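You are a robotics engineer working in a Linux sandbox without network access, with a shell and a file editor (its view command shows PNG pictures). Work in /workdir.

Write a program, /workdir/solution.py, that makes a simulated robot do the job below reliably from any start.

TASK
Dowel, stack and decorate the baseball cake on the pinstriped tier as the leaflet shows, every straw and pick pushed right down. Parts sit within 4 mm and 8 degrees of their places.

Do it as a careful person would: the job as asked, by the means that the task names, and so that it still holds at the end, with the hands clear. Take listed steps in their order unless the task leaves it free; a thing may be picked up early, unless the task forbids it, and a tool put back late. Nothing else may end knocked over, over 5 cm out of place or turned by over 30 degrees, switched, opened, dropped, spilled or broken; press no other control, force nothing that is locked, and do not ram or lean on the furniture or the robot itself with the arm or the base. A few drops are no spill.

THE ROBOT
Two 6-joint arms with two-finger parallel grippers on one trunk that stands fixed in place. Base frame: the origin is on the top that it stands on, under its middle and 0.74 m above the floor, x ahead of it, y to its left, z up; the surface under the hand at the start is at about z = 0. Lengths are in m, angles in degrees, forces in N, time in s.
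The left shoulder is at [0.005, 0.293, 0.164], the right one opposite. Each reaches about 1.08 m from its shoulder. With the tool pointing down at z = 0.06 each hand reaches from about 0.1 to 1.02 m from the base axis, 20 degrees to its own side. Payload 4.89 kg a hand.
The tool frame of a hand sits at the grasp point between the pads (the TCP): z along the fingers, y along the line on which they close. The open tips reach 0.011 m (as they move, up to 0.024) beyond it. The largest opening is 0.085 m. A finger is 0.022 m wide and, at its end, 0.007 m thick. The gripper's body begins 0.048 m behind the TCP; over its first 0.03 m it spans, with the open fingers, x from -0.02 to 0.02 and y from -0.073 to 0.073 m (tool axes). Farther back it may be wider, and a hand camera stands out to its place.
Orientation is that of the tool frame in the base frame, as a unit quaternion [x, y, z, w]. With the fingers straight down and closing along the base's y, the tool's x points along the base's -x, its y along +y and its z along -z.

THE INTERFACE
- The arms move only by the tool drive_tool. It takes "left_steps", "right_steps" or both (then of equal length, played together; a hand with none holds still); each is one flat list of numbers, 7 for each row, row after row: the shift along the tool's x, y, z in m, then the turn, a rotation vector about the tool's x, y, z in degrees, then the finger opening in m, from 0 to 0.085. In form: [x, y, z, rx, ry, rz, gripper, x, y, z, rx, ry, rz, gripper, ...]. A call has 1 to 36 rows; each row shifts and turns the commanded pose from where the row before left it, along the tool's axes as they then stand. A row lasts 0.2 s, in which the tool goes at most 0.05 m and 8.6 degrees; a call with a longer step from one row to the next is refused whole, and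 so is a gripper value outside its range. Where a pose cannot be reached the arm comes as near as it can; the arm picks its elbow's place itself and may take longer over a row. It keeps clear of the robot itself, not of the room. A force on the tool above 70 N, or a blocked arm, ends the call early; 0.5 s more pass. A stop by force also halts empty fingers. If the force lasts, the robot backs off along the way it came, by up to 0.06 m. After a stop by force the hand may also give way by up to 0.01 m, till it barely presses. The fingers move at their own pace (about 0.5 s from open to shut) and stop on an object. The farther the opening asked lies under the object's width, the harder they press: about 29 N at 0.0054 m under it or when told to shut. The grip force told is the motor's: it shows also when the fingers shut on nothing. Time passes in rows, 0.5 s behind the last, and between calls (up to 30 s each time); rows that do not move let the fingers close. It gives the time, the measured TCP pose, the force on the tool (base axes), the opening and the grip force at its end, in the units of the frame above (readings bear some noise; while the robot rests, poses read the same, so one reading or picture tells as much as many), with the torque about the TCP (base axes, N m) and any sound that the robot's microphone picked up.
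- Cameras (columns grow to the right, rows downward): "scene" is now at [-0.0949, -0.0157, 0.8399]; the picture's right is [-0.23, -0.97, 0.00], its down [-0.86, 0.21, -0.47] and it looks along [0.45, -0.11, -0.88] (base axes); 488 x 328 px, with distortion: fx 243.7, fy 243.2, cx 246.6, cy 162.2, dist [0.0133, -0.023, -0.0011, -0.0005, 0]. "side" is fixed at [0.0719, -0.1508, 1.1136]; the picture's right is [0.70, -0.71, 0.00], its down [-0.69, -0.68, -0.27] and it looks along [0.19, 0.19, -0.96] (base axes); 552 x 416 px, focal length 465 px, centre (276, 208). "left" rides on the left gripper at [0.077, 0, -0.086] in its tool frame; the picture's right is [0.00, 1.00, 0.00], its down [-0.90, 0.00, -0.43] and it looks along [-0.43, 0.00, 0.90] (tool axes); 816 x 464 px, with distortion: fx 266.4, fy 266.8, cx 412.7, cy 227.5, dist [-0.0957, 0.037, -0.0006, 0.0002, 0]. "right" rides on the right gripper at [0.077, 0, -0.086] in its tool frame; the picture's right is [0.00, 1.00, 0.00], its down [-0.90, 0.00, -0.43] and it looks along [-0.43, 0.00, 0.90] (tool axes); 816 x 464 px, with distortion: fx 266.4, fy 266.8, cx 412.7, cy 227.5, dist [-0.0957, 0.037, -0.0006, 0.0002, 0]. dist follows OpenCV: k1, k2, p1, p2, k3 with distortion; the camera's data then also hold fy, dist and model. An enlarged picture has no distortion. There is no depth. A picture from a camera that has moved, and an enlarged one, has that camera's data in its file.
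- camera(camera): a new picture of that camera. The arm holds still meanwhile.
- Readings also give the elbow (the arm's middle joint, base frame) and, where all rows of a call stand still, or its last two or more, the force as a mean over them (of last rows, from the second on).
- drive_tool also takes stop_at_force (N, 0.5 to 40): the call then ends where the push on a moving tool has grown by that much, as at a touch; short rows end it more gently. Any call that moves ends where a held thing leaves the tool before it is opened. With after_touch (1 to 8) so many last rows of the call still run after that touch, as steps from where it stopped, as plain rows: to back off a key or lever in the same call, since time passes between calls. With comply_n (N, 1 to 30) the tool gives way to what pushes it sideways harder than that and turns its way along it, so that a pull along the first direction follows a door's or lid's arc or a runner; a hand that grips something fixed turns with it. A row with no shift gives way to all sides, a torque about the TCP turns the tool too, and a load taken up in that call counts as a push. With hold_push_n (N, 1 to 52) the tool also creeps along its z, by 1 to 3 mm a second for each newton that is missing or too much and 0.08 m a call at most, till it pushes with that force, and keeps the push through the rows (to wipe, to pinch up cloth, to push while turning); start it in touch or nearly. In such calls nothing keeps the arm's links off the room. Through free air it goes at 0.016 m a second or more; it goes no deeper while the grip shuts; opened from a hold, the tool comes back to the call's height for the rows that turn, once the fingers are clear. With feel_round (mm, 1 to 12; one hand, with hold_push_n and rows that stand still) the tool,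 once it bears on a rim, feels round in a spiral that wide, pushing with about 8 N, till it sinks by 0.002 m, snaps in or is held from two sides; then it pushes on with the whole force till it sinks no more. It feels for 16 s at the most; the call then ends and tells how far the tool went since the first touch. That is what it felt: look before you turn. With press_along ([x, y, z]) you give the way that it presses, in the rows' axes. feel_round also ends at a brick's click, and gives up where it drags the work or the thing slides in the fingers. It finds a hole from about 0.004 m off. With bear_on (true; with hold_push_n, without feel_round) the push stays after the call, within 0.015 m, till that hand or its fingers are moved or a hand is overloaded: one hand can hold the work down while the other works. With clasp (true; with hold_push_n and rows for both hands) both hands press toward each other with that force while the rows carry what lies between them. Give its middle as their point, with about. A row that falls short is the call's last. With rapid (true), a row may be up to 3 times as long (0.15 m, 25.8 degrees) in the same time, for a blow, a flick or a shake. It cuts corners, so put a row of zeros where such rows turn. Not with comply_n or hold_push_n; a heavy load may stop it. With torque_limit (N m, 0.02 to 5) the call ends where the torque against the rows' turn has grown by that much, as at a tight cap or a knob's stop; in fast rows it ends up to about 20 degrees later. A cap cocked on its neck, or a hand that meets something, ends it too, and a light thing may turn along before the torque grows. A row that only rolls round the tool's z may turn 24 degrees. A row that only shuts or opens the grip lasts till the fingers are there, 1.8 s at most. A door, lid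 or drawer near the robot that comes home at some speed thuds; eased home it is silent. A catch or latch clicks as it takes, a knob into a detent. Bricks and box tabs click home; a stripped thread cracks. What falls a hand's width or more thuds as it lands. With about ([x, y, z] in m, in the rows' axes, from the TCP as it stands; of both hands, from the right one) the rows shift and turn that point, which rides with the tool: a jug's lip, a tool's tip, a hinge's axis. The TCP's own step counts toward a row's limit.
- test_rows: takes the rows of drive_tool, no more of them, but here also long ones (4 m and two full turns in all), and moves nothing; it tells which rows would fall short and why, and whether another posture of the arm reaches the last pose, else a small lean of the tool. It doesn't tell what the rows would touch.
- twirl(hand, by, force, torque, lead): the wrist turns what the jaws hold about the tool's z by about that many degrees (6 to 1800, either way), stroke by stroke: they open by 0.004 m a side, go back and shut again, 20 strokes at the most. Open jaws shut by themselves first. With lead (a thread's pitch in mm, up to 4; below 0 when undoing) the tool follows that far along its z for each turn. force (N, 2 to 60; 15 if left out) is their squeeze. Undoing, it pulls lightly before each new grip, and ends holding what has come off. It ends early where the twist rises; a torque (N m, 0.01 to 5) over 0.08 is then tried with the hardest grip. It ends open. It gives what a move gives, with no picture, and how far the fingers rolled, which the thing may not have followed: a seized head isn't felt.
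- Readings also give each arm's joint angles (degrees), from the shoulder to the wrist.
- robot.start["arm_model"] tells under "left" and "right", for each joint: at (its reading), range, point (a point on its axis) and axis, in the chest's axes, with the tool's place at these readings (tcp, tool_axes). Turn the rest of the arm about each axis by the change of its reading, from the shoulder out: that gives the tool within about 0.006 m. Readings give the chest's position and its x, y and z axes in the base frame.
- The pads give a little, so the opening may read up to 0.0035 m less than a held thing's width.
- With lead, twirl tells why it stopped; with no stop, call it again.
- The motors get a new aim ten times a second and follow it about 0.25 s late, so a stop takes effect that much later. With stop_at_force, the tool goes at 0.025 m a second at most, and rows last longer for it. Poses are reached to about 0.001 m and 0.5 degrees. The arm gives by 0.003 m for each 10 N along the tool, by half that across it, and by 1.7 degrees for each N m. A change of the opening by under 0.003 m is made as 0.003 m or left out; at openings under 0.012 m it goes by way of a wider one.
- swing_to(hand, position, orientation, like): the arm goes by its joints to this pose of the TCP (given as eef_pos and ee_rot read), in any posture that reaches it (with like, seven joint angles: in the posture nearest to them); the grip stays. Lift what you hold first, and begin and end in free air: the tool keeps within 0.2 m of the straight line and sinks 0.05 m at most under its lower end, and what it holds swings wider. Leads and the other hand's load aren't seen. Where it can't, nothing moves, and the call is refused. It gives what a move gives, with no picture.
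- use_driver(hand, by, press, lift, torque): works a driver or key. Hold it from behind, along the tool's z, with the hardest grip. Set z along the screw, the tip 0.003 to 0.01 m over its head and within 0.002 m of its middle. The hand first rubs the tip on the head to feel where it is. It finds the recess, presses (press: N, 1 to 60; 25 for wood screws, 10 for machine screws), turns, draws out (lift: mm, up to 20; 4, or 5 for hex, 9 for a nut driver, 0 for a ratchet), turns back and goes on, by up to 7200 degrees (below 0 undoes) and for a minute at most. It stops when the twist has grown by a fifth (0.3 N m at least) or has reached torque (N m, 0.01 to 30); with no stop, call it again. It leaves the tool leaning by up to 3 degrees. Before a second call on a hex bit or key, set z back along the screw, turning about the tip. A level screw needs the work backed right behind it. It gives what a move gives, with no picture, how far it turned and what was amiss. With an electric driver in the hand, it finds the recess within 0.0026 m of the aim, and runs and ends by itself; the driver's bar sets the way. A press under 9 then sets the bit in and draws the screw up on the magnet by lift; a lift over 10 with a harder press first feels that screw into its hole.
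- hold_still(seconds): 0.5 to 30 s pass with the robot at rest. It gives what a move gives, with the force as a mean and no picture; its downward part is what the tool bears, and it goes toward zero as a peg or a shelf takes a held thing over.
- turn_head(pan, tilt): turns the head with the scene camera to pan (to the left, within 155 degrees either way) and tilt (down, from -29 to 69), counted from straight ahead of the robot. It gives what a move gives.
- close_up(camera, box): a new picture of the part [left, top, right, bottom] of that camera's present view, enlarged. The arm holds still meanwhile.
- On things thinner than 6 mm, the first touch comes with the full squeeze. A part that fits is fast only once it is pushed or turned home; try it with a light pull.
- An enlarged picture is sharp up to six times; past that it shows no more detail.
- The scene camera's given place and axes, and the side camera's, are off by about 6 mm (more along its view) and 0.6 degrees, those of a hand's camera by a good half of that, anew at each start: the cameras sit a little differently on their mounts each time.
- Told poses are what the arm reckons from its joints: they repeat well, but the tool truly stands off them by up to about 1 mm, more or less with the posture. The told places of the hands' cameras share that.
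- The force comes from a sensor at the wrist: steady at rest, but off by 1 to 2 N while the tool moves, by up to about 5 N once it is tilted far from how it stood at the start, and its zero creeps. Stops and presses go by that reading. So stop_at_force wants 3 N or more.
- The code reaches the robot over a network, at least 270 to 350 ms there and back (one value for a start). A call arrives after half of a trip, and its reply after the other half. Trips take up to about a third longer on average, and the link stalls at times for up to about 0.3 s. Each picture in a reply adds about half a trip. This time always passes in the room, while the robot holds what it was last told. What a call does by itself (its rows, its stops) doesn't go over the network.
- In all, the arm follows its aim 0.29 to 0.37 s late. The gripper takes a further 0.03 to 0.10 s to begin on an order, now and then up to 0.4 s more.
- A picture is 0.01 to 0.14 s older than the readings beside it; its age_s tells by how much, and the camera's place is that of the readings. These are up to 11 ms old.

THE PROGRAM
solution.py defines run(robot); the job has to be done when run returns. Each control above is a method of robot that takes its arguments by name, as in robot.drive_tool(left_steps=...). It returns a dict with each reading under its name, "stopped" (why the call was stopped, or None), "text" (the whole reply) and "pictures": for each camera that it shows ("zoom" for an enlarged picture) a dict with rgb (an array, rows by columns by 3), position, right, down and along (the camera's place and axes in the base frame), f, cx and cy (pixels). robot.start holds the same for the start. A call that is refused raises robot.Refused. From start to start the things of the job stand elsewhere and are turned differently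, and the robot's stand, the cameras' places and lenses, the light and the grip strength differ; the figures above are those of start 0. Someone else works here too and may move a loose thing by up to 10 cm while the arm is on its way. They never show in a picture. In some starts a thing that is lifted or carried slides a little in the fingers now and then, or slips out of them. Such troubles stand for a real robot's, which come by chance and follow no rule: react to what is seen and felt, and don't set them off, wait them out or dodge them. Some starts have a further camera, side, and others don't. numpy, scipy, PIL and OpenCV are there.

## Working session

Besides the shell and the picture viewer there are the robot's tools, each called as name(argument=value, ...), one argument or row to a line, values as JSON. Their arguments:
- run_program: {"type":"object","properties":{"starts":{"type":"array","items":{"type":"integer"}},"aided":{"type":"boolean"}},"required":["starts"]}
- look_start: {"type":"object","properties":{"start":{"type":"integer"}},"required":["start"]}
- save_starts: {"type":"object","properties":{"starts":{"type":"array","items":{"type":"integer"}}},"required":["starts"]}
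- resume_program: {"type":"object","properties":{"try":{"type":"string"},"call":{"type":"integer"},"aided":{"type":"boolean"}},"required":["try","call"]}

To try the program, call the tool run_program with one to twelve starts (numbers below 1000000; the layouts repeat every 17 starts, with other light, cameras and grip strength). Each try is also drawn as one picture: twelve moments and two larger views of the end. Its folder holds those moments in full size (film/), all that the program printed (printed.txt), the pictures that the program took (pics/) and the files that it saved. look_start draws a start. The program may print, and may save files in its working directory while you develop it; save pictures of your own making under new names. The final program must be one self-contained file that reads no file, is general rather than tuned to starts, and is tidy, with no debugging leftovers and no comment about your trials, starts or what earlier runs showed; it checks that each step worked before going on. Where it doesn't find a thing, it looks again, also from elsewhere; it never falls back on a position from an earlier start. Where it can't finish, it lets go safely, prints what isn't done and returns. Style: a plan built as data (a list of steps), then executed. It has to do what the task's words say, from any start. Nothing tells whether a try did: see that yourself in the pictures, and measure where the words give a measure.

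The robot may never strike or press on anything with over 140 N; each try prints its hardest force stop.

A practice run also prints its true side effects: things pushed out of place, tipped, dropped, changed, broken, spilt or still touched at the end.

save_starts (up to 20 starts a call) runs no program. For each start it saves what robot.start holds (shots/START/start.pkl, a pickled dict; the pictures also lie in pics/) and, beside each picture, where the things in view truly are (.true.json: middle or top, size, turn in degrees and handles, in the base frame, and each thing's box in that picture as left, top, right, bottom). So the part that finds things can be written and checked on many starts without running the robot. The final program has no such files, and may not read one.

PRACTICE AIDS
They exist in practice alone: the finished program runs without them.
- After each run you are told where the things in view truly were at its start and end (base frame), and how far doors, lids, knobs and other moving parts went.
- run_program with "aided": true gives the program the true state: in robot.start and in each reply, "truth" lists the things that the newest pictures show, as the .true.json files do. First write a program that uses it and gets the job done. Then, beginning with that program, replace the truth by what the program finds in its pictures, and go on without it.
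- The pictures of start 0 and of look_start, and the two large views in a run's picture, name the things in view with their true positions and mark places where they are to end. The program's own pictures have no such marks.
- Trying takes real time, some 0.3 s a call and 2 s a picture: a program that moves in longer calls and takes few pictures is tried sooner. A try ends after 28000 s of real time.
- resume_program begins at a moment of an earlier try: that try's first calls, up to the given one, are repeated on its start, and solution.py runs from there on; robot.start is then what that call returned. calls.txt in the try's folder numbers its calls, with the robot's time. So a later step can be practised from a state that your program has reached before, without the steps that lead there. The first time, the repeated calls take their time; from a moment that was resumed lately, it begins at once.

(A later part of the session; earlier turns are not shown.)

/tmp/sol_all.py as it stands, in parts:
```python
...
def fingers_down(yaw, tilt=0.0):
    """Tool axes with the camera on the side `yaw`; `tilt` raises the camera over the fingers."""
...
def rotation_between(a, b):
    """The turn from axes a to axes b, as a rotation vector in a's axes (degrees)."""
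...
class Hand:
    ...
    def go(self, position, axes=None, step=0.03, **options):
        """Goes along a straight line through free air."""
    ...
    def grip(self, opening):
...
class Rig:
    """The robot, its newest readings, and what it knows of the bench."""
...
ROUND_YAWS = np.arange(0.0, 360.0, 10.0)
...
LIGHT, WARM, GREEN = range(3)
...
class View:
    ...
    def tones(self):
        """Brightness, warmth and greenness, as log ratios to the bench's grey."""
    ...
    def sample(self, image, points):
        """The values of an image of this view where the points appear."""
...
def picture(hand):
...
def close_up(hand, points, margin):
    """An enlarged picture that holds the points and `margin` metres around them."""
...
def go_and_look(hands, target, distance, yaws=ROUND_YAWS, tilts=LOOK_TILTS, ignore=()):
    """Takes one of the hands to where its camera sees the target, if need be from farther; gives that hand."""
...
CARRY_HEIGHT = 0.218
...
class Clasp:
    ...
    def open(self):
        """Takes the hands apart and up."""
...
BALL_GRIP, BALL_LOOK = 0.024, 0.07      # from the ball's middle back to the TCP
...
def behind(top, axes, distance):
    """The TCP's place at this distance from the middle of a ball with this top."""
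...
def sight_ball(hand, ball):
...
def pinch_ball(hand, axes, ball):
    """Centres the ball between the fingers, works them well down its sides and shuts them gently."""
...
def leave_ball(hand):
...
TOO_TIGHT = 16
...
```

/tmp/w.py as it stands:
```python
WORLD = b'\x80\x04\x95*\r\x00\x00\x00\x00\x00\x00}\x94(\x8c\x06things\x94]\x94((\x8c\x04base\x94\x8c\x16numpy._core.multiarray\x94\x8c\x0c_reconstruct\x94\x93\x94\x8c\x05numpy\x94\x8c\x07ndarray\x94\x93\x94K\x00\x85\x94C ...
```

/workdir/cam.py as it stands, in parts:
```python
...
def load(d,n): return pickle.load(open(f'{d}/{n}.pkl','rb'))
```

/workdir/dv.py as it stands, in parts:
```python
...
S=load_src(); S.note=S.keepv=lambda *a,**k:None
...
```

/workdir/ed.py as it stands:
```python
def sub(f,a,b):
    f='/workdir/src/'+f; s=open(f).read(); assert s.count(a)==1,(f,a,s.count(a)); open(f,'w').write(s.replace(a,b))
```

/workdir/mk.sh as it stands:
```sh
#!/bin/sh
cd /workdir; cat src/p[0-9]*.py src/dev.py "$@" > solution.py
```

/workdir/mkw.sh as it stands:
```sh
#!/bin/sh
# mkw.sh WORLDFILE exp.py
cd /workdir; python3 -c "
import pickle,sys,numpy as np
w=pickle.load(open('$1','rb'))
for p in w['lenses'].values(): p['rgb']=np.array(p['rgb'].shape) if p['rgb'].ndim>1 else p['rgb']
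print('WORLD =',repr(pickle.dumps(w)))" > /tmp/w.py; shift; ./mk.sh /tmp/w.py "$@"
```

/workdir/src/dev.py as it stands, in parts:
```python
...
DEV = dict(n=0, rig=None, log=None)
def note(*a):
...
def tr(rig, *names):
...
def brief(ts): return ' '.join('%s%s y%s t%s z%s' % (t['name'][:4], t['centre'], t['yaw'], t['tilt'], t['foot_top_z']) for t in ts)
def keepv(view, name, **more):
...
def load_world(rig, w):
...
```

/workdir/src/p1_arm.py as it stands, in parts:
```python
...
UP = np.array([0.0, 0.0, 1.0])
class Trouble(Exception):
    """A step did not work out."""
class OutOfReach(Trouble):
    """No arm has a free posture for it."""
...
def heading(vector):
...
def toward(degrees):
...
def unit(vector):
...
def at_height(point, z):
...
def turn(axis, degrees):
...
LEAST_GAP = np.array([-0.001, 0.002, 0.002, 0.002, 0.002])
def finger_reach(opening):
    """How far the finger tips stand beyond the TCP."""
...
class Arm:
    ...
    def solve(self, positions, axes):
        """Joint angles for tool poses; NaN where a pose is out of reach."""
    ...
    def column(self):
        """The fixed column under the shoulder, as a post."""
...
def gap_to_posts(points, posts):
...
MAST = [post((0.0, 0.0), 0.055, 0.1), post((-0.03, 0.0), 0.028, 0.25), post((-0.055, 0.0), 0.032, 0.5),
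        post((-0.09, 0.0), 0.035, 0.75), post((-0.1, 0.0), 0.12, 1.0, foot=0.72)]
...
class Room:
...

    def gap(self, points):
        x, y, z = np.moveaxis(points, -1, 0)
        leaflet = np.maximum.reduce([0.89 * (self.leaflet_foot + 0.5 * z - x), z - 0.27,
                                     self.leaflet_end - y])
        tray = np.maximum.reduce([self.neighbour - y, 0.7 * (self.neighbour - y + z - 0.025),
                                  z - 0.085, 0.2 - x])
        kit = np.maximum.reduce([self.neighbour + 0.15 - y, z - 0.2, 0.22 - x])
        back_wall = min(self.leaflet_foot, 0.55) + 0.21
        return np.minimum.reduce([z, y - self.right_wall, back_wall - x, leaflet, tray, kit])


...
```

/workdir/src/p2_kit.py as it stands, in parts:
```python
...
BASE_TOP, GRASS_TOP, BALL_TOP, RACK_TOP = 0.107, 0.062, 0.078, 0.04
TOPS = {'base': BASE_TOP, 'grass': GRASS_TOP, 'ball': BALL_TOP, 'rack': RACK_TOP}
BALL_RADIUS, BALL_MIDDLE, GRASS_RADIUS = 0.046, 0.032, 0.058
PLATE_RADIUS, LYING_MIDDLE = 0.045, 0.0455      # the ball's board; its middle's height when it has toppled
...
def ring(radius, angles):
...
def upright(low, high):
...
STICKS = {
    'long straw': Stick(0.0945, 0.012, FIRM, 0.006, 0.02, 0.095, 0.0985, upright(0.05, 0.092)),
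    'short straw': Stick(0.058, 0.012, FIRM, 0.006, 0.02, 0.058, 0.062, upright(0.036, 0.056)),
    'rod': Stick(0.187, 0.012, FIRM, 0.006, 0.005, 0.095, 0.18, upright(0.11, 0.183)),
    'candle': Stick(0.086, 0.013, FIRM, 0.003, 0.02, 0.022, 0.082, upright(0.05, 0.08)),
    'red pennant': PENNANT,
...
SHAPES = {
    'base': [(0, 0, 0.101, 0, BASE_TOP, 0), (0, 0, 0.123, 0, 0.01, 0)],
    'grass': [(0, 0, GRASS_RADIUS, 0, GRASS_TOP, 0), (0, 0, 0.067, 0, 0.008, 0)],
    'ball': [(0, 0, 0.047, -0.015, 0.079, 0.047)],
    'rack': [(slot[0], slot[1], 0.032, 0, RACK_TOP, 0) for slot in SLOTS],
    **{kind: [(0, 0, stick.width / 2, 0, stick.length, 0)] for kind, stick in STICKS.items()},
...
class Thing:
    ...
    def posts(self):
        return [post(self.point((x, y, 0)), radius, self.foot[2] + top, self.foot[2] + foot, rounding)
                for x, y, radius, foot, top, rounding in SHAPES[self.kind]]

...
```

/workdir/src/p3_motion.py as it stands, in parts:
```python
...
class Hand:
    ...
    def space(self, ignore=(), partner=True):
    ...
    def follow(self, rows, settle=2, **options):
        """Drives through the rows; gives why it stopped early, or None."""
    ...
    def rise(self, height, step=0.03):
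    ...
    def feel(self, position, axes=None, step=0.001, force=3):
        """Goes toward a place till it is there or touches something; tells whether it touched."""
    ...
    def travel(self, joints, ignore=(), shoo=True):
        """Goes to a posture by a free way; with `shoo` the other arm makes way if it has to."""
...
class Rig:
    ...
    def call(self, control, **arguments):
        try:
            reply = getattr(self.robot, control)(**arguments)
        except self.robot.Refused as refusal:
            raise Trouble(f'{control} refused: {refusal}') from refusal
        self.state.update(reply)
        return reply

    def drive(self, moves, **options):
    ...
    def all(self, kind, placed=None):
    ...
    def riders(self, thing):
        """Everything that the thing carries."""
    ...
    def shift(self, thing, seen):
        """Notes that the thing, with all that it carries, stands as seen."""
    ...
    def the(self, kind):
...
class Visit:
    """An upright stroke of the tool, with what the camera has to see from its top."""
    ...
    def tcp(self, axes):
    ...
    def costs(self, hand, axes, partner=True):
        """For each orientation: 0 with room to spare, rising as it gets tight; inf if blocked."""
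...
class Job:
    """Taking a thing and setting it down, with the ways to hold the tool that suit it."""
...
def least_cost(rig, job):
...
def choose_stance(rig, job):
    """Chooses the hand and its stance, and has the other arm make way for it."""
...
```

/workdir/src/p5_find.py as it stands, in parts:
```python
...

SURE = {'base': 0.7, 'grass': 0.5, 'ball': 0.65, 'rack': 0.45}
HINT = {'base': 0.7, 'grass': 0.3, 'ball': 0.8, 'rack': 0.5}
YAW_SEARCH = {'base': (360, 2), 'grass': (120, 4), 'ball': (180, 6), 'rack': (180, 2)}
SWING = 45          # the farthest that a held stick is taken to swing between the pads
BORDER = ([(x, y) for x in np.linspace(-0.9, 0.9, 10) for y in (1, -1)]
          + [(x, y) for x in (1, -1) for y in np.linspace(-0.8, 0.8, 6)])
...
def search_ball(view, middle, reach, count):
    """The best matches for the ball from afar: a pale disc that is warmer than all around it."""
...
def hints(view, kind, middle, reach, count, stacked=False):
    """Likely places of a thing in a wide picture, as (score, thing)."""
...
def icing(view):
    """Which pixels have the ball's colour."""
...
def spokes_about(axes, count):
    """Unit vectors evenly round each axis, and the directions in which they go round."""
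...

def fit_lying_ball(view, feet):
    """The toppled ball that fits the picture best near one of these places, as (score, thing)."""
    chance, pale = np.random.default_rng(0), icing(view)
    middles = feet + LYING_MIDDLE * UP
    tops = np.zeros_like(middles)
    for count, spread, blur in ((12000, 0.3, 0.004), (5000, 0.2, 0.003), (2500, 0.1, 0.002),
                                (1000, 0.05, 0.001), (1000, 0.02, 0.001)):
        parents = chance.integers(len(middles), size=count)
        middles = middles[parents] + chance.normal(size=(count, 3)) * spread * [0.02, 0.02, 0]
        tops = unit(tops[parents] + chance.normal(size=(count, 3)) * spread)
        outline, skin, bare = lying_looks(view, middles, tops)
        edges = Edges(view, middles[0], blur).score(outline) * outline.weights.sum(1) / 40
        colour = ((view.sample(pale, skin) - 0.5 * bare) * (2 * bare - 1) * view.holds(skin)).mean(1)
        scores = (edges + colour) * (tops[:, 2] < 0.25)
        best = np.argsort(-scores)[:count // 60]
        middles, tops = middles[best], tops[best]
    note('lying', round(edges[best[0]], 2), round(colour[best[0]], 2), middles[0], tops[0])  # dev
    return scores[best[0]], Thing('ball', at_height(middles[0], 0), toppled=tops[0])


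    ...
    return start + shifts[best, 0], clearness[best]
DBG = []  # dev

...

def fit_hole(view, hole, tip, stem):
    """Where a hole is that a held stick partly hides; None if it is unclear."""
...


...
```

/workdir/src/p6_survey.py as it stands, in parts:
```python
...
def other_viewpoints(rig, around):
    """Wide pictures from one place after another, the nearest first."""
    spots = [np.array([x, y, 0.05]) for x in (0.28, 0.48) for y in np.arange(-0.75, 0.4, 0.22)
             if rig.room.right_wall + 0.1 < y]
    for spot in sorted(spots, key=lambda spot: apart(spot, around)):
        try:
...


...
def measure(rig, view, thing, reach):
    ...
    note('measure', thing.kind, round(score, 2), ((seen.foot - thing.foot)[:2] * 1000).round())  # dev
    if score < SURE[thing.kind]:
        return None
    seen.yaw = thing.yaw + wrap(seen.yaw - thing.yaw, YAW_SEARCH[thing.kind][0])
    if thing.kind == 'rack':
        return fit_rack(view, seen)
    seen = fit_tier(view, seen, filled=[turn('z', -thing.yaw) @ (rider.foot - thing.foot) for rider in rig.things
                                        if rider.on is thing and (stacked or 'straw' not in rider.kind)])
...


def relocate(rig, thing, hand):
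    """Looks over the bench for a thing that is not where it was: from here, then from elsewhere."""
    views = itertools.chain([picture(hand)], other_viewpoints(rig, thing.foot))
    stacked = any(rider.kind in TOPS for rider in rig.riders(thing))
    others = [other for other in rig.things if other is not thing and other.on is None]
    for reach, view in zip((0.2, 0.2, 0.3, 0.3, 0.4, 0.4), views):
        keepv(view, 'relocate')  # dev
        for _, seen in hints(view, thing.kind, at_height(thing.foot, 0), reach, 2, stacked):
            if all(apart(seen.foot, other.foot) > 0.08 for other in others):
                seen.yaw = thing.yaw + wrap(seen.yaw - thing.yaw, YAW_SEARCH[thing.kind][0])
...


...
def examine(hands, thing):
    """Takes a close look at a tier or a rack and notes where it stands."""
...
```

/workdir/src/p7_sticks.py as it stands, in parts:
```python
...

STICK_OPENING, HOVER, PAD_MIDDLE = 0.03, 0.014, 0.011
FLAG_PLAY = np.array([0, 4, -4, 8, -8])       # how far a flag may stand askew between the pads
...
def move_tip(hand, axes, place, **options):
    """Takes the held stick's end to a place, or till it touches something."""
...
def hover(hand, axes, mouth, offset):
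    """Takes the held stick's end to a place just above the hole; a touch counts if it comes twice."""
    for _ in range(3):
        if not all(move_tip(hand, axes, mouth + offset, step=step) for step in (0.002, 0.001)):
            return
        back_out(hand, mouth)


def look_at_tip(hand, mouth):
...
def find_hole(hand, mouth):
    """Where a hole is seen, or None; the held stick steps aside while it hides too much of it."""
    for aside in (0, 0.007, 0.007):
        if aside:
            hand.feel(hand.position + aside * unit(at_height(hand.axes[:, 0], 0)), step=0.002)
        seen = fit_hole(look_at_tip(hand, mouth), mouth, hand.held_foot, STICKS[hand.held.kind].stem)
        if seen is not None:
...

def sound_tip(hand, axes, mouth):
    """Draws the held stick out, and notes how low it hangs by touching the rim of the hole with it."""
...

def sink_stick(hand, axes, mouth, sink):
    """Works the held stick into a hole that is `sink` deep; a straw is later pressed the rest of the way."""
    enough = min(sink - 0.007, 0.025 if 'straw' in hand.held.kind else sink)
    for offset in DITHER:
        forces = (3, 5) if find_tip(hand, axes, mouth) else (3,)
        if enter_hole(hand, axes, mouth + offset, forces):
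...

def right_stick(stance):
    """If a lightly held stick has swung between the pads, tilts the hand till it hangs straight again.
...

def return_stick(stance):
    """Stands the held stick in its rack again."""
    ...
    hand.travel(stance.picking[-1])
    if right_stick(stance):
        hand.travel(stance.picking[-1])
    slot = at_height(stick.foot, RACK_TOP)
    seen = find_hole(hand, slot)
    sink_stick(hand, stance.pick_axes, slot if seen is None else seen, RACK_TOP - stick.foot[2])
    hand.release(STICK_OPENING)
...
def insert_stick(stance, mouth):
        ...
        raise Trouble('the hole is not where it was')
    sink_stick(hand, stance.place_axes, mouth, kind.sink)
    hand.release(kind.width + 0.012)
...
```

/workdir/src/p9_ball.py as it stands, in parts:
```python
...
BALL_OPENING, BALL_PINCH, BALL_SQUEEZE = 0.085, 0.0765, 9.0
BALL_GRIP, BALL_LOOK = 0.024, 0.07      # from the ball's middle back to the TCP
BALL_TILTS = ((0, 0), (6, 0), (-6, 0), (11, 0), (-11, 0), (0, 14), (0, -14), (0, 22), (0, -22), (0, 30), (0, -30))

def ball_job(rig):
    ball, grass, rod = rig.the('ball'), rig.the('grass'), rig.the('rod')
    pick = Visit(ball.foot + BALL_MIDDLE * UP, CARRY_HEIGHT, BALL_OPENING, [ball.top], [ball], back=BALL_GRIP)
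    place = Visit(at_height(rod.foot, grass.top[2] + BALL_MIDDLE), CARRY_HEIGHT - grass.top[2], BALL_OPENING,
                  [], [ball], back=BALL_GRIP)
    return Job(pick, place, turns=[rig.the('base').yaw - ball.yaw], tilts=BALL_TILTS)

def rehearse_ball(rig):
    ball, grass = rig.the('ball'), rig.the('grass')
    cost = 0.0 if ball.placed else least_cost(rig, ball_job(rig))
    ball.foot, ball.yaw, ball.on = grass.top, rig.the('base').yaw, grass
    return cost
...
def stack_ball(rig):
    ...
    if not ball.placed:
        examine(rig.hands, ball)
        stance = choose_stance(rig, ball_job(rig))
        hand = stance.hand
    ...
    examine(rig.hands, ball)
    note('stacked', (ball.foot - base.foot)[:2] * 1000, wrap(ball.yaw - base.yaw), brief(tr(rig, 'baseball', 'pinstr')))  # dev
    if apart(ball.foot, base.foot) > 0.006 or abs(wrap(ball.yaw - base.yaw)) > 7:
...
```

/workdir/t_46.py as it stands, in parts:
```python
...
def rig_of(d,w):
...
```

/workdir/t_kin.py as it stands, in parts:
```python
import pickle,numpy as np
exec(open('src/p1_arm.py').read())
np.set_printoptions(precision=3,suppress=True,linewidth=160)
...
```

```bash
cd /workdir; python3 - <<'E'
from ed import sub
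import re
f='p3_motion.py'
sub(f,"""        self.state.update(reply)
""","""        self.state.update(reply)
        assert self.state['time_s'] < DEV.get('limit', 2400), 'time limit'  # dev
""")
f='p2_kit.py'
sub(f,"""    'rack': [(slot[0]""","""    'toppled': [(0, 0, 0.056, -0.011, 0.102, 0.056)],
    'rack': [(slot[0]""")
sub(f,"in SHAPES[self.kind]]","in SHAPES[self.kind if self.toppled is None else 'toppled']]")
f='p5_find.py'
s=open('src/'+f).read()
a=s.index('DBG = []'); b=s.index('def fit_hole')
s=s[:a]+'''

def hole_is_bare(view, hole):
    """Whether all of a narrow hole shows dark."""
    light = np.float32(view.tones[..., LIGHT])
    around = np.median(view.sample(light, hole + np.array(ring(0.0065, range(0, 360, 20)))))
    inside = view.sample(light, hole + np.array(ring(0.0008, range(0, 360, 60)) + ring(0.002, range(0, 360, 30))))
    note('bare', np.percentile(around - inside, (0, 20, 50)).round(2))  # dev
    return np.mean(inside < around - 0.3) > 0.8


'''+s[b:]
s=s.replace("SWING = 45          # the farthest that a held stick is taken to swing between the pads\n","")
s=s.replace('''def fit_lying_ball(view, feet):
    """The toppled ball that fits the picture best near one of these places, as (score, thing)."""
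    chance, pale = np.random.default_rng(0), icing(view)
    middles = feet + LYING_MIDDLE * UP
''','''def fit_lying_ball(view, foot):
    """The toppled ball that fits the picture best near this place, as (score, thing)."""
    chance, pale = np.random.default_rng(0), icing(view)
    middles = foot + LYING_MIDDLE * UP + chance.uniform(-0.025, 0.025, (100, 3)) * [1, 1, 0]
''')
s=s.replace("SURE = {'base': 0.7, 'grass': 0.5, 'ball': 0.65, 'rack': 0.45}","SURE = {'base': 0.7, 'grass': 0.5, 'ball': 0.65, 'rack': 0.45, 'toppled': 0.28}")
open('src/'+f,'w').write(s)

f='p6_survey.py'
sub(f,'''    spots = [np.array([x, y, 0.05]) for x in (0.28, 0.48) for y in np.arange(-0.75, 0.4, 0.22)
             if rig.room.right_wall + 0.1 < y]
''','''    room = rig.room
    spots = [np.array([x, y, 0.05]) for x in (0.28, 0.48) for y in np.arange(-0.75, 0.4, 0.22) if room.right_wall + 0.1 < y]
    spots += [np.array([0.64, (room.right_wall + room.leaflet_end) / 2, 0.05])] * (room.leaflet_end > room.right_wall)
''')
sub(f,'''    if score < SURE[thing.kind]:
        return None
''','''    if score < SURE[thing.kind]:
        if thing.toppled is None:
            return None
        score, seen = fit_lying_ball(view, thing.foot)
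        return seen if score > SURE['toppled'] else None
''')
sub(f,'''def relocate(rig, thing, hand):
    """Looks over the bench for a thing that is not where it was: from here, then from elsewhere."""
    views = itertools.chain([picture(hand)], other_viewpoints(rig, thing.foot))
    stacked = any(rider.kind in TOPS for rider in rig.riders(thing))
    others = [other for other in rig.things if other is not thing and other.on is None]
    for reach, view in zip((0.2, 0.2, 0.3, 0.3, 0.4, 0.4), views):
        keepv(view, 'relocate')  # dev
        for _, seen in hints(view, thing.kind, at_height(thing.foot, 0), reach, 2, stacked):
''','''def lying_hints(rig, view, others):
    """Likely places of a toppled ball on the open bench, as (score, thing)."""
    def open_to_view(ball):
        sight = np.linspace(ball.foot + LYING_MIDDLE * UP, view.origin, 12)
        posts = [p for other in others for p in other.posts()]
        return ball.foot[0] > 0.15 and rig.room.gap(sight).min() > -0.01 and gap_to_posts(sight[:1], posts)[0] > 0.025

    pale = [ball for score, ball in search_ball(view, at_height(view.origin, 0), 0.4, 10)
            if score > 0.25 and open_to_view(ball)]
    fits = sorted((fit_lying_ball(view, ball.foot) for ball in pale[:3]), key=lambda fit: -fit[0])
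    return [(score, ball) for score, ball in fits if score > SURE['toppled'] and open_to_view(ball)]


def relocate(rig, thing, hand, ruled_out):
    """Looks over the bench for a thing that is not where it was: from here, then from elsewhere."""
    views = itertools.chain([picture(hand)], other_viewpoints(rig, thing.foot))
    stacked = any(rider.kind in TOPS for rider in rig.riders(thing))
    others = [other for other in rig.things if other is not thing and other.on is None] + ruled_out
    for reach, view in zip((0.2, 0.2, 0.3, 0.3, 0.4, 0.4, 0.4, 0.4), views):
        keepv(view, 'relocate')  # dev
        found = hints(view, thing.kind, at_height(thing.foot, 0), reach, 2, stacked)
        for _, seen in found + (lying_hints(rig, view, others) if thing.kind == 'ball' else []):
''')
sub(f,'''    for _ in range(3):
        hand = go_and_look(hands, thing.top, distance, ignore=[thing, *rig.riders(thing)])
        view = close_up(hand, thing.top, margin)
''','''    ruled_out, as_fallen = [], thing.toppled is not None
    for attempt in range(4):
        hand = go_and_look(hands, thing.top, distance, ignore=[thing, *rig.riders(thing)])
        view = close_up(hand, thing.top, margin if thing.toppled is None else 1.5 * margin)
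''')
sub(f,"    ruled_out, as_fallen = [], thing.toppled is not None\n","    ruled_out = []\n")
sub(f,'''        relocate(rig, thing, hand)
''','''        if attempt and thing.toppled is not None:
            ruled_out.append(replace(thing))
        relocate(rig, thing, hand, ruled_out)
''')

f='p9_ball.py'
sub(f,"cost = 0.0 if ball.placed else least_cost(rig, ball_job(rig))","cost = 0.0 if ball.placed or ball.toppled is not None else least_cost(rig, ball_job(rig))")
sub(f,"ball.foot, ball.yaw, ball.on = grass.top, rig.the('base').yaw, grass","ball.foot, ball.yaw, ball.on, ball.toppled = grass.top, rig.the('base').yaw, grass, None")
sub(f,'''        examine(rig.hands, ball)
        stance =''','''        stand_ball_up(rig, ball)
        stance =''')

f='p7_sticks.py'
s=open('src/'+f).read()
a=s.index('def right_stick'); b=s.index('def return_stick')
s=s[:a]+s[b:]
s=s.replace('''    if right_stick(stance):
        hand.travel(stance.picking[-1])
''','').replace('''    if right_stick(stance):
        if not np.isfinite(stance.job.place.costs(hand, stance.place_axes[None])[0]):
            raise OutOfReach(f'the {hand.held.kind} has swung too far')
        hand.travel(stance.placing[-1])
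''','')
open('src/'+f,'w').write(s)
sub(f,'''    for aside in (0, 0.007, 0.007):
        if aside:
            hand.feel(hand.position + aside * unit(at_height(hand.axes[:, 0], 0)), step=0.002)
''','''    back, side = -unit(at_height(hand.axes[:, 0], 0)), hand.axes[:, 1]
    for aside in (None, 0.007 * (back + side), -0.014 * side):
        if aside is not None:
            hand.feel(hand.position + aside, step=0.002)
''')
sub(f,'''def sound_tip(''','''def right_stick(stance, axes, mouth):
    """A pennant can swing between the pads; tilts the hand back for as long as it hides the hole. Gives the axes."""
    hand, swing = stance.hand, turn('y', SWING_STEP)
    for _ in range(12 if STICKS[hand.held.kind].lean else 0):
        move_tip(hand, axes, mouth + HOVER * UP - 0.008 * unit(at_height(axes[:, 0], 0)), step=0.004)
        if hole_is_bare(look_at_tip(hand, mouth), mouth):
            break
        joints = hand.arm.solve(hand.position, axes @ swing.T)
        if (hand.space([hand.held]).gaps(joints, hand.opening) < LEAST_GAP).any():
            raise OutOfReach(f'the {hand.held.kind} has swung too far')
        pivot = PAD_MIDDLE * unit(hand.hold)
        hand.hold, hand.load[:, :3] = pivot + swing @ (hand.hold - pivot), hand.load[:, :3] @ swing.T
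        axes, stance.pick_axes, stance.place_axes = np.array([axes, stance.pick_axes, stance.place_axes]) @ swing.T
    return axes


def sound_tip(''')
sub(f,'''def sink_stick(hand, axes, mouth, sink):
    """Works the held stick into a hole that is `sink` deep; a straw is later pressed the rest of the way."""
''','''def sink_stick(stance, axes, mouth, sink):
    """Works the held stick into a hole that is `sink` deep; a straw is later pressed the rest of the way."""
    hand = stance.hand
''')
sub(f,'''        forces = (3, 5) if''','''        axes = right_stick(stance, axes, mouth)
        forces = (3, 5) if''')
sub(f,"sink_stick(hand, stance.pick_axes","sink_stick(stance, stance.pick_axes")
sub(f,"sink_stick(hand, stance.place_axes","sink_stick(stance, stance.place_axes")
sub(f,"STICK_OPENING, HOVER, PAD_MIDDLE = 0.03, 0.014, 0.011","STICK_OPENING, HOVER = 0.03, 0.014\nPAD_MIDDLE, SWING_STEP = 0.011, 4             # where a stick can pivot, beyond the TCP; degrees")
E
cat > src/p9a_roll.py <<'E'


# ---------------------------------------------------------------- standing a fallen ball up

ROLL_OPENING, ROLL_PUSH, ROLL_RISE = 0.004, 4.0, 0.06
LONGEST_STROKE, ON_ITS_SIDE, TIPPED = 55, 95, 38        # degrees of roll, and of the ball's tilt


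def tilt_of(ball):
    return np.degrees(np.arccos(ball.toppled[2]))


@dataclass
class Stroke:
    """The finger tips rest on the toppled ball and roll it one way, as far as onto its board's rim and over."""
    ball: Thing
    way: np.ndarray
    angle: float

    def __post_init__(self):
        angles = np.radians(np.linspace(0, self.angle, 36))
        self.turns = Rotation.from_rotvec(np.outer(angles, np.cross(UP, self.way)))
        tops = self.turns.apply(self.ball.toppled)
        heights = np.maximum(LYING_MIDDLE, BALL_MIDDLE * tops[:, 2] + PLATE_RADIUS * np.hypot(*tops[:, :2].T))
        advance = (np.cumsum(heights) - heights[0]) * angles[1]
        self.middles = self.ball.foot + np.outer(advance, self.way) + np.outer(heights, UP)
        self.outcome = replace(self.ball, foot=at_height(self.middles[-1], 0), toppled=tops[-1])
        if tilt_of(self.outcome) < TIPPED + 5:
            self.outcome = replace(self.ball, foot=self.outcome.foot + 0.028 * self.way, toppled=None)

    def touch(self):
        """Where the tips come down: on the board's rear rim if that stands out on top, else behind the top."""
        top = self.ball.toppled
        rim = -BALL_MIDDLE * top + PLATE_RADIUS * spokes_about(top, 72)[0]
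        rim = rim[np.argmax(rim[:, 2] - 0.5 * rim @ self.way - abs(rim @ np.cross(UP, self.way)))]
        if rim[2] > 0.025 and rim @ self.way < 0:
            return self.middles[0] + rim + max(-0.036 - rim @ self.way, 0) * self.way
        return self.middles[0] - 0.028 * self.way + 0.042 * UP

    def track(self, tip):
        """The way of a point that rides on the ball."""
        return self.middles + self.turns.apply(tip - self.middles[0])

    def job(self):
        first, *_, last = self.track(self.touch())
        return Job(*(Visit(tip, ROLL_RISE, ROLL_OPENING, [], [self.ball], back=finger_reach(0)) for tip in (first, last)),
                   turns=[0])


def ways_up(ball):
    """Lists of strokes that roll the toppled ball onto its side, facing one way or another, and tip it upright."""
    board = -ball.toppled
    if tilt_of(ball) < ON_ITS_SIDE + 11:
        yield [Stroke(ball, unit(at_height(board, 0)), tilt_of(ball) - TIPPED)]
    for facing in ring(1.0, heading(board) + np.arange(0, 360, 15)):
        goal = np.sin(np.radians(ON_ITS_SIDE)) * facing - np.cos(np.radians(ON_ITS_SIDE)) * UP
        way = unit(at_height(goal - board, 0) + 1e-6 * facing)
        axis = np.cross(UP, way)
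        angle = np.degrees(np.arctan2(np.cross(board, goal) @ axis, board @ goal - (board @ axis) ** 2))
        if not 10 < angle % 360 < 200:
            continue
        strokes, count = [], int(angle % 360 / LONGEST_STROKE) + 1
        for _ in range(count):
            strokes.append(Stroke(strokes[-1].outcome if strokes else ball, way, angle % 360 / count))
        yield strokes + [Stroke(strokes[-1].outcome, facing, ON_ITS_SIDE - TIPPED)]


def plan_stroke(rig, ball):
    """The first stroke of the shortest way to stand the ball up that is free for it and for a hand."""
    posts = [p for thing in rig.things if thing is not ball for p in thing.posts()]
    posts += MAST + [hand.arm.column() for hand in rig.hands]
    options = []
    for strokes in ways_up(ball):
        end = strokes[-1].outcome.foot
        middles = np.concatenate([stroke.middles for stroke in strokes] + [[end + LYING_MIDDLE * UP]])
        gaps = np.minimum(gap_to_posts(middles, posts), replace(rig.room).gap(middles, bench=False)) - BALL_RADIUS
        if gaps.min() > min(gaps[0], 0.005) - 0.004 and end[0] > 0.15:
            options.append((sum(stroke.angle for stroke in strokes) + 2000 * max(0.05 - gaps[-1], 0), strokes))
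    for _, strokes in sorted(options, key=lambda option: option[0]):
        pick = ball_visit(ball, strokes[-1].outcome.foot)
        jobs = [Job(pick, pick, turns=[0], tilts=BALL_TILTS)] + [stroke.job(ball) for stroke in strokes]
        if all(least_cost(rig, job) < np.inf for job in jobs):
            note('strokes', [(round(heading(s.way)), round(s.angle)) for s in strokes], strokes[-1].outcome.foot)  # dev
            return strokes[0]
    raise OutOfReach('the ball lies where it cannot be stood up')


def roll_ball(rig, ball, stroke):
    stance = choose_stance(rig, stroke.job(ball))
    hand, axes, start = stance.hand, stance.pick_axes, stance.job.pick.tcp(stance.pick_axes)
    hand.opening = ROLL_OPENING
    hand.travel(stance.picking[-1])
    if hand.feel(start + 0.016 * UP, axes, step=0.005) or hand.feel(start - 0.012 * UP, axes, step=0.0007):
        tips = finger_reach(0) * axes[:, 2]
        note('touch', ((hand.position - start) * 1000).round(1), hand.force)  # dev
        stopped = hand.follow([(tip - tips, axes, ROLL_OPENING) for tip in stroke.track(hand.position + tips)[1:]],
                              settle=1, hold_push_n=ROLL_PUSH)
        note('rolled', stopped, ((hand.position - stance.job.place.tcp(axes)) * 1000).round(1), hand.force)  # dev
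        rig.shift(ball, stroke.outcome)
    hand.rise(ROLL_RISE)


def stand_ball_up(rig, ball):
    """Takes a close look at the ball; if it has toppled, rolls it back onto its board stroke by stroke."""
    for _ in range(8):
        examine(rig.hands, ball)
        note('ball', ball.foot, ball.toppled is not None and (round(tilt_of(ball)), round(heading(-ball.toppled))), brief(tr(rig, 'baseball')))  # dev
        if ball.toppled is None:
            return
        roll_ball(rig, ball, plan_stroke(rig, ball))
    raise Trouble('the ball does not stand up')
E
python3 - <<'E'
from ed import sub
f='p9a_roll.py'
sub(f,"def job(self):","def job(self, ball):")
sub(f,"[], [self.ball], back","[], [ball], back")
sub(f,"replace(rig.room).gap(middles, bench=False)","rig.room.side_gap(middles)")
f='p1_arm.py'
sub(f,'''    def gap(self, points):
        x, y, z''','''    def gap(self, points):
        return np.minimum(points[..., 2], self.side_gap(points))

    def side_gap(self, points):
        """The gap to all but the bench itself."""
        x, y, z''')
sub(f,"np.minimum.reduce([z, y - self.right_wall","np.minimum.reduce([y - self.right_wall")
f='p9_ball.py'
sub(f,'''def ball_job(rig):''','''def ball_visit(ball, foot):
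    return Visit(foot + BALL_MIDDLE * UP, CARRY_HEIGHT, BALL_OPENING, [foot + BALL_TOP * UP], [ball], back=BALL_GRIP)


def ball_job(rig):''')
sub(f,'''    pick = Visit(ball.foot + BALL_MIDDLE * UP, CARRY_HEIGHT, BALL_OPENING, [ball.top], [ball], back=BALL_GRIP)
''','')
sub(f,"return Job(pick, place, turns=[rig","return Job(ball_visit(ball, ball.foot), place, turns=[rig")
E
cat > t_roll.py <<'E'
from t_46 import *
import time
S.note=lambda *a: print('    ',*a)
CASES=(('053_start58',(0.431,-0.683),140),('057_start81',(0.396,-0.17),155),('057_start65',(0.659,-0.585),167),('053_start67',(0.616,-0.124),143),('053_start58',(0.55,-0.52),140))
for d,pos,tilt in CASES:
  print(d,pos)
  for hd in (0,120,240):
    rig=rig_of('runs/'+d,'w_short_straw_3'); b=rig.the('ball'); b.foot=np.array([*pos,0]); b.toppled=-np.sin(np.radians(tilt))*S.toward(hd)+np.cos(np.radians(tilt))*S.UP
    t0=time.time()
    try: s=S.plan_stroke(rig,b); print('      touch',((s.touch()-s.middles[0])*1000).round(),end='')
    except S.Trouble as t: print('    ',t,end='')
    print(' %.1fs'%(time.time()-t0))
E
timeout 550 python3 t_roll.py
```

```text
053_start58 (0.431, -0.683)
     the ball lies where it cannot be stood up 2.1s
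     the ball lies where it cannot be stood up 2.1s
     the ball lies where it cannot be stood up 3.1s
057_start81 (0.396, -0.17)
     strokes [(-68, 37), (-68, 37), (-45, 57)] [ 0.474 -0.282  0.   ]
      touch [-13.  34.  41.] 0.7s
     strokes [(-71, 55), (-71, 55), (-75, 57)] [ 0.446 -0.329  0.   ]
      touch [-9. 26. 42.] 0.8s
     strokes [(-52, 37), (-52, 37), (-75, 57)] [ 0.453 -0.294  0.   ]
      touch [-22.  29.  42.] 0.6s
057_start65 (0.659, -0.585)
     strokes [(180, 49), (180, 49), (180, 57)] [ 0.501 -0.585  0.   ]
      touch [28.  0. 42.] 6.0s
     the ball lies where it cannot be stood up 4.2s
     the ball lies where it cannot be stood up 4.7s
053_start67 (0.616, -0.124)
     strokes [(-171, 41), (-171, 41), (-171, 41), (-165, 57)] [ 0.444 -0.16   0.   ]
      touch [28.  5. 42.] 7.7s
     the ball lies where it cannot be stood up 7.3s
     the ball lies where it cannot be stood up 6.6s
053_start58 (0.55, -0.52)
     strokes [(66, 33), (66, 33), (30, 57)] [ 0.64  -0.433  0.   ]
      touch [ -9. -23.  50.] 0.6s
     strokes [(120, 45), (120, 57)] [ 0.492 -0.42   0.   ]
      touch [  6. -13.  53.] 0.6s
     strokes [(-81, 51), (-105, 57)] [ 0.536 -0.637  0.   ]
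      touch [-5. 17. 52.] 0.8s
```

```bash
cd /workdir; python3 - <<'E'
from ed import sub
f='p9a_roll.py'
s=open('src/'+f).read()
a=s.index('    def touch(self)'); b=s.index('    def track')
s=s[:a]+'''    def touch(self):
        """Where the tips come down: on the rear of the board while that is uppermost, else behind the top."""
        top, across = self.ball.toppled, np.cross(UP, self.way)
        spokes = spokes_about(top, 90)[0]
        board = np.concatenate([radius * spokes for radius in np.linspace(0.01, PLATE_RADIUS, 10)]) - BALL_MIDDLE * top
        dome = np.concatenate([BALL_RADIUS * (np.sin(angle) * spokes + np.cos(angle) * top)
                               for angle in np.linspace(0, 2.3, 30)])
        spot = -0.028 * self.way
        if -top[2] > 0.5:
            spot = max((board @ self.way).min(), -0.033) * self.way - 0.5 * BALL_MIDDLE * (top @ across) * across
        skin = np.concatenate([board, dome])
        return self.middles[0] + spot + skin[np.hypot(*(skin - spot)[:, :2].T) < 0.011, 2].max() * UP

'''+s[b:]
open('src/'+f,'w').write(s)
sub(f,"hand.feel(start + 0.016 * UP, axes, step=0.005)","hand.feel(start + 0.012 * UP, axes, step=0.005)")
E
cat > t_roll2.py <<'E'
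from t_46 import *
from sol import *
for d,pos,tilt,hd in (('053_start58',(0.431,-0.683),140,-60),('057_start65',(0.659,-0.585),167,120),('053_start67',(0.616,-0.124),143,120)):
    rig=rig_of('runs/'+d,'w_short_straw_3'); ball=rig.the('ball'); ball.foot=np.array([*pos,0]); ball.toppled=-np.sin(np.radians(tilt))*S.toward(hd)+np.cos(np.radians(tilt))*S.UP
    print(d,rig.room, rig.the('base').foot)
    posts = [p for thing in rig.things if thing is not ball for p in thing.posts()]
    for strokes in ways_up(ball):
        end = strokes[-1].outcome.foot
        middles = np.concatenate([stroke.middles for stroke in strokes] + [[end + LYING_MIDDLE * UP]])
        gaps = np.minimum(gap_to_posts(middles, posts), rig.room.side_gap(middles)) - BALL_RADIUS
        if gaps.min()<gaps[0]-0.015 and gaps.min()<-0.01: continue
        pick = ball_visit(ball, end)
        jobs = [Job(pick, pick, turns=[0], tilts=BALL_TILTS)] + [stroke.job(ball) for stroke in strokes]
        print('  ',[(round(heading(s.way)), round(s.angle)) for s in strokes],end[:2].round(3),gaps[[0,gaps.argmin(),-1]].round(3),[round(least_cost(rig,j),1) for j in jobs])
E
timeout 500 python3 t_roll2.py
```

```text
053_start58 Room(right_wall=np.float64(-0.716615466883765), leaflet_foot=np.float64(0.5337333333333334), leaflet_end=np.float64(-0.2947010874635517), neighbour=np.float64(0.14114185522932626)) [ 0.353 -0.224  0.   ]
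   [(25, 40), (25, 40), (-15, 57)] [ 0.565 -0.677] [-0.012 -0.012 -0.006] [np.float64(1.9), inf, np.float64(2.2), np.float64(2.2)]
   [(40, 46), (40, 46), (0, 57)] [ 0.567 -0.637] [-0.012 -0.012  0.034] [np.float64(1.2), inf, np.float64(2.2), np.float64(1.5)]
   [(52, 51), (52, 51), (15, 57)] [ 0.558 -0.599] [-0.012 -0.012  0.071] [np.float64(0.5), inf, np.float64(2.2), np.float64(0.8)]
   [(63, 54), (63, 54), (30, 57)] [ 0.539 -0.566] [-0.012 -0.013  0.075] [np.float64(0.0), inf, np.float64(1.7), np.float64(0.1)]
   [(73, 38), (73, 38), (73, 38), (45, 57)] [ 0.514 -0.54 ] [-0.012 -0.021  0.054] [np.float64(0.0), inf, np.float64(3.1), np.float64(0.7), np.float64(0.1)]
057_start65 Room(right_wall=np.float64(-0.6264467996827434), leaflet_foot=np.float64(0.5253333333333333), leaflet_end=np.float64(-0.21137964213175772), neighbour=np.float64(0.2615367899953005)) [ 0.365 -0.13   0.   ]
   [(120, 36), (120, 36), (120, 57)] [ 0.59  -0.466] [-0.005 -0.005  0.099] [np.float64(0.5), inf, np.float64(2.8), np.float64(2.4)]
   [(139, 36), (139, 36), (135, 57)] [ 0.559 -0.491] [-0.005 -0.005  0.09 ] [np.float64(0.9), inf, np.float64(2.8), np.float64(2.8)]
   [(158, 37), (158, 37), (150, 57)] [ 0.535 -0.523] [-0.005 -0.005  0.058] [np.float64(1.3), inf, np.float64(2.8), np.float64(2.8)]
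   [(176, 39), (176, 39), (165, 57)] [ 0.52 -0.56] [-0.005 -0.005  0.021] [np.float64(1.9), inf, np.float64(2.8), np.float64(2.8)]
   [(-168, 40), (-168, 40), (180, 57)] [ 0.516 -0.599] [-0.005 -0.018 -0.018] [np.float64(2.7), np.float64(12.7), np.float64(3.3), np.float64(4.3)]
   [(64, 39), (64, 39), (75, 57)] [ 0.706 -0.452] [-0.005 -0.017 -0.017] [np.float64(2.0), inf, np.float64(3.9), np.float64(8.2)]
   [(82, 37), (82, 37), (90, 57)] [ 0.667 -0.446] [-0.005 -0.005  0.022] [np.float64(0.6), inf, np.float64(2.8), np.float64(2.8)]
   [(101, 36), (101, 36), (105, 57)] [ 0.628 -0.451] [-0.005 -0.005  0.062] [np.float64(0.1), inf, np.float64(2.8), np.float64(2.4)]
053_start67 Room(right_wall=np.float64(-0.5280212298513414), leaflet_foot=np.float64(0.5236), leaflet_end=np.float64(-0.10894632620992681), neighbour=np.float64(0.34158631836404274)) [ 0.34  -0.034  0.   ]
   [(-178, 32), (-178, 32), (150, 57)] [ 0.495 -0.086] [-0.031 -0.04  -0.001] [np.float64(0.0), inf, inf, np.float64(1.5)]
   [(-158, 39), (-158, 39), (165, 57)] [ 0.482 -0.126] [-0.031 -0.031  0.012] [np.float64(0.0), inf, np.float64(7.4), np.float64(0.8)]
   [(-143, 44), (-143, 44), (180, 57)] [ 0.48  -0.166] [-0.031 -0.031  0.013] [np.float64(0.0), inf, np.float64(4.3), np.float64(0.3)]
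   [(-130, 49), (-130, 49), (-165, 57)] [ 0.488 -0.204] [-0.031 -0.031  0.049] [np.float64(0.0), inf, np.float64(2.3), np.float64(0.0)]
   [(-119, 53), (-119, 53), (-150, 57)] [ 0.506 -0.237] [-0.031 -0.031  0.082] [np.float64(0.0), inf, np.float64(1.6), np.float64(0.1)]
   [(-108, 37), (-108, 37), (-108, 37), (-135, 57)] [ 0.532 -0.264] [-0.031 -0.031  0.109] [np.float64(0.0), inf, np.float64(8.5), np.float64(0.4), np.float64(0.1)]
   [(-98, 38), (-98, 38), (-98, 38), (-120, 57)] [ 0.563 -0.284] [-0.031 -0.031  0.124] [np.float64(0.0), inf, np.float64(6.5), np.float64(0.1), np.float64(0.1)]
   [(-88, 39), (-88, 39), (-88, 39), (-105, 57)] [ 0.598 -0.295] [-0.031 -0.031  0.09 ] [np.float64(0.0), inf, np.float64(5.5), np.float64(0.1), np.float64(0.1)]
   [(-79, 40), (-79, 40), (-79, 40), (-90, 57)] [ 0.635 -0.298] [-0.031 -0.031  0.053] [np.float64(0.0), inf, np.float64(4.8), np.float64(0.2), np.float64(0.1)]
   [(-69, 41), (-69, 41), (-69, 41), (-75, 57)] [ 0.671 -0.291] [-0.031 -0.031  0.017] [np.float64(1.0), inf, np.float64(4.5), np.float64(0.8), np.float64(0.7)]
   [(-60, 41), (-60, 41), (-60, 41), (-60, 57)] [ 0.704 -0.277] [-0.031 -0.031 -0.017] [np.float64(1.8), inf, np.float64(5.2), np.float64(1.4), np.float64(2.0)]
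```

```bash
cd /workdir; python3 - <<'E'
from ed import sub
f='p9a_roll.py'
sub(f,"""    angle: float

""","""    angle: float
    behind: float = 0.033       # how far behind the ball's middle the tips may come down

""")
sub(f,"spot = -0.028 * self.way","spot = -min(self.behind, 0.028) * self.way")
sub(f,"max((board @ self.way).min(), -0.033)","max((board @ self.way).min(), -self.behind)")
sub(f,'''    for _, strokes in sorted(options, key=lambda option: option[0]):
        pick = ball_visit(ball, strokes[-1].outcome.foot)
        jobs = [Job(pick, pick, turns=[0], tilts=BALL_TILTS)] + [stroke.job(ball) for stroke in strokes]
        if all(least_cost(rig, job) < np.inf for job in jobs):
            note('strokes', [(round(heading(s.way)), round(s.angle)) for s in strokes], strokes[-1].outcome.foot)  # dev
            return strokes[0]
''','''    for _, (first, *later) in sorted(options, key=lambda option: option[0]):
        pick = ball_visit(ball, (first, *later)[-1].outcome.foot)
        jobs = [Job(pick, pick, turns=[0], tilts=BALL_TILTS)] + [stroke.job(ball) for stroke in later[-1:]]
        if all(least_cost(rig, job) < np.inf for job in jobs):
            short = [replace(first, angle=min(first.angle, angle), behind=behind) for angle, behind in ((35, 0.018), (24, 0.005))]
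            for stroke in [first] + short * bool(later):
                if least_cost(rig, stroke.job(ball)) < TOO_TIGHT:
                    note('strokes', stroke.behind, [(round(heading(s.way)), round(s.angle)) for s in (stroke, *later)], pick.spot)  # dev
                    return stroke
''')
E
timeout 550 python3 t_roll.py
cat > e27.py <<'E'
def run(robot):
    robot.start.setdefault('pictures', {})
    rig = Rig(robot); DEV['rig'] = rig; load_world(rig, pickle.loads(WORLD))
    DEV['limit'] = rig.state['time_s'] + 330
    hand, ball = rig.right, rig.the('ball')
    hand.grip(BALL_OPENING); hand.rise(0.08)
    mid = ball.foot + BALL_MIDDLE * UP; up = ball.foot + 0.062 * UP
    best = None
    for yaw in ROUND_YAWS:
        for a, b in ((-35, 40), (35, -40)):
            A, B = fingers_down(yaw, a), fingers_down(yaw, b)
            q = np.concatenate([hand.arm.solve(mid - 0.024 * A[:, 2], A), hand.arm.solve(up - 0.024 * B[:, 2], B), hand.arm.solve(mid + 0.1 * UP - 0.024 * A[:, 2], A)])
            g = hand.space([ball]).gaps(q, 0.085).min()
            top = B @ A.T @ UP
            merit = min(g, 0.01) * 100 + 0.3 * top @ toward(50)
            if best is None or merit > best[0]: best = (merit, g, A, B, top)
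    _, g, A, B, top = best
    note('topple', g, top)
    hand.travel(hand.arm.solve(mid + 0.1 * UP - 0.024 * A[:, 2], A)[0])
    hand.go(behind(ball.top, A, BALL_LOOK), A, step=0.01); sight_ball(hand, ball)
    hand.go(behind(ball.top, A, BALL_GRIP + 0.012), A, step=0.005)
    pinch_ball(hand, A, ball); hand.rise(0.035, step=0.01)
    for s in (0.25, 0.5, 0.75, 1):
        C = A @ Rotation.from_rotvec(s * rotation_between(A, B), degrees=True).as_matrix()
        hand.go(up + 0.005 * UP - 0.024 * C[:, 2], C)
    hand.feel(hand.position - 0.02 * UP); leave_ball(hand)
    ball.toppled = unit(at_height(top, 0)); ball.foot = ball.foot + 0.012 * ball.toppled
    for k in range(1):
        examine(rig.hands, ball)
        note('lying', ball.foot, ball.toppled, brief(tr(rig, 'baseball')))
        if ball.toppled is not None and tilt_of(ball) < 140:
            roll_ball(rig, ball, Stroke(ball, unit(at_height(ball.toppled, 0)), 60))
    try:
        stand_ball_up(rig, ball)
    except Trouble as t: note('TROUBLE', t)
E
./mkw.sh runs/053_start58/w_short_straw_3.world e27.py
```

```text
053_start58 (0.431, -0.683)
     strokes 0.018 [(66, 33), (66, 33), (30, 57)] [ 0.521 -0.596  0.032]
      touch [  1. -20.  50.] 1.1s
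     strokes 0.005 [(20, 24), (20, 46), (60, 57)] [ 0.539 -0.588  0.032]
      touch [-8.  8. 41.] 1.1s
     strokes 0.005 [(32, 24), (32, 40), (32, 40), (15, 57)] [ 0.59  -0.611  0.032]
      touch [-2. -7. 43.] 1.3s
057_start81 (0.396, -0.17)
     strokes 0.033 [(-68, 37), (-68, 37), (-45, 57)] [ 0.474 -0.282  0.032]
      touch [-6. 33. 43.] 0.3s
     strokes 0.033 [(-71, 55), (-71, 55), (-75, 57)] [ 0.446 -0.329  0.032]
      touch [-12.  31.  25.] 0.3s
     strokes 0.033 [(-52, 37), (-52, 37), (-75, 57)] [ 0.453 -0.294  0.032]
      touch [-25.  22.  43.] 0.3s
057_start65 (0.659, -0.585)
     strokes 0.005 [(117, 24), (117, 45), (105, 57)] [ 0.606 -0.443  0.032]
      touch [ 5. -3. 34.] 1.4s
     strokes 0.005 [(120, 24), (120, 36), (120, 57)] [ 0.59  -0.466  0.032]
      touch [ 2. -4. 36.] 1.7s
     strokes 0.005 [(137, 24), (137, 44), (150, 57)] [ 0.539 -0.498  0.032]
      touch [ 1. -6. 34.] 1.6s
053_start67 (0.616, -0.124)
     strokes 0.005 [(-110, 24), (-110, 49), (-75, 57)] [ 0.61  -0.275  0.032]
      touch [10.  2. 39.] 2.0s
     strokes 0.005 [(-98, 24), (-98, 38), (-98, 38), (-120, 57)] [ 0.563 -0.284  0.032]
      touch [-5.  6. 41.] 7.1s
     strokes 0.005 [(-120, 24), (-120, 57)] [ 0.557 -0.226  0.032]
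      touch [ 3.  4. 50.] 2.2s
053_start58 (0.55, -0.52)
     strokes 0.033 [(66, 33), (66, 33), (30, 57)] [ 0.64  -0.433  0.032]
      touch [ -5. -34.  48.] 0.4s
     strokes 0.033 [(120, 45), (120, 57)] [ 0.492 -0.42   0.032]
      touch [  7. -12.  53.] 0.4s
     strokes 0.033 [(-81, 51), (-105, 57)] [ 0.536 -0.637  0.032]
      touch [-10.  22.  53.] 0.4s
```

resume_program(
  try="053_start58",
  call=232,
  aided=true,
)

```text
start 58: the program crashed; ended at 644 s after 20 calls; force stops 0; side effects: none; picture: runs/060_start58/film.png
truly, at the start (base frame, m): pinstriped tier middle [0.352, -0.223, 0.054], turned -90.0 degrees; grass tier middle [0.442, 0.009, 0.031], turned -87.0 degrees; baseball tier middle [0.517, -0.555, 0.039], turned -144.0 degrees; long dowel straw middle [0.238, -0.054, 0.067], turned 86.0 degrees; long dowel straw middle [0.291, 0.034, 0.067], turned 86.0 degrees; long dowel straw middle [0.288, -0.011, 0.067], turned 86.0 degrees; long dowel straw middle [0.284, -0.057, 0.067], turned 86.0 degrees; short dowel straw middle [0.249, 0.084, 0.049], turned 86.0 degrees; short dowel straw middle [0.245, 0.038, 0.049], turned 86.0 degrees; short dowel straw middle [0.242, -0.008, 0.049], turned 86.0 degrees; centre rod middle [0.295, 0.08, 0.099], turned 86.0 degrees; bat candle middle [0.331, -0.486, 0.063], turned 95.0 degrees; bat candle middle [0.335, -0.532, 0.063], turned 95.0 degrees; bat candle middle [0.339, -0.578, 0.063], turned 95.0 degrees; bat candle middle [0.343, -0.624, 0.063], turned 95.0 degrees; bat candle middle [0.381, -0.528, 0.063], turned 95.0 degrees
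truly, at the end (base frame, m): pinstriped tier middle [0.352, -0.223, 0.054], turned -90.0 degrees; grass tier middle [0.352, -0.222, 0.138], turned -91.0 degrees; baseball tier middle [0.555, -0.536, 0.04], turned 18.0 degrees; short dowel straw middle [0.383, -0.223, 0.14], turned 123.0 degrees; centre rod middle [0.351, -0.223, 0.106], turned 66.0 degrees; bat candle middle [0.339, -0.578, 0.063], turned 95.0 degrees; bat candle middle [0.343, -0.624, 0.063], turned 95.0 degrees; bat candle middle [0.381, -0.528, 0.063], turned 95.0 degrees; pennant middle [0.375, -0.454, 0.072], turned 95.0 degrees; pennant middle [0.392, -0.648, 0.072], turned -85.0 degrees; star topper middle [0.385, -0.574, 0.061], turned -85.0 degrees; topper holder middle [0.36, -0.553, 0.02], turned -85.0 degrees
Traceback (most recent call last):
  File "solution.py", line 2849, in run
    hand.feel(hand.position - 0.02 * UP); leave_ball(hand)
                                          ~~~~~~~~~~^^^^^^
  File "solution.py", line 2454, in leave_ball
    hand.go(hand.position - 0.07 * hand.axes[:, 2], step=0.012)
    ~~~~~~~^^^^^^^^^^^^^^^^^^^^^^^^^^^^^^^^^^^^^^^^^^^^^^^^^^^^
  File "solution.py", line 539, in go
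    self.check(stopped)
    ~~~~~~~~~~^^^^^^^^^
  File "solution.py", line 533, in check
    raise Trouble(stopped)
<run_path>.Trouble: stopped in row 6 (right hand): the arm was blocked (hand on something outside); the commanded pose is now the measured one
```

```bash
cd /workdir; cut -c1-200 runs/060_start58/log.txt
```

```text
 594 topple 0.007086993679404258 [0.9077 0.3304 0.2588]
 604 ball [-0.5  0.5  0. ]
 622 pinch [  0.9  -0.  -24.1] 0.0804 17.4
```

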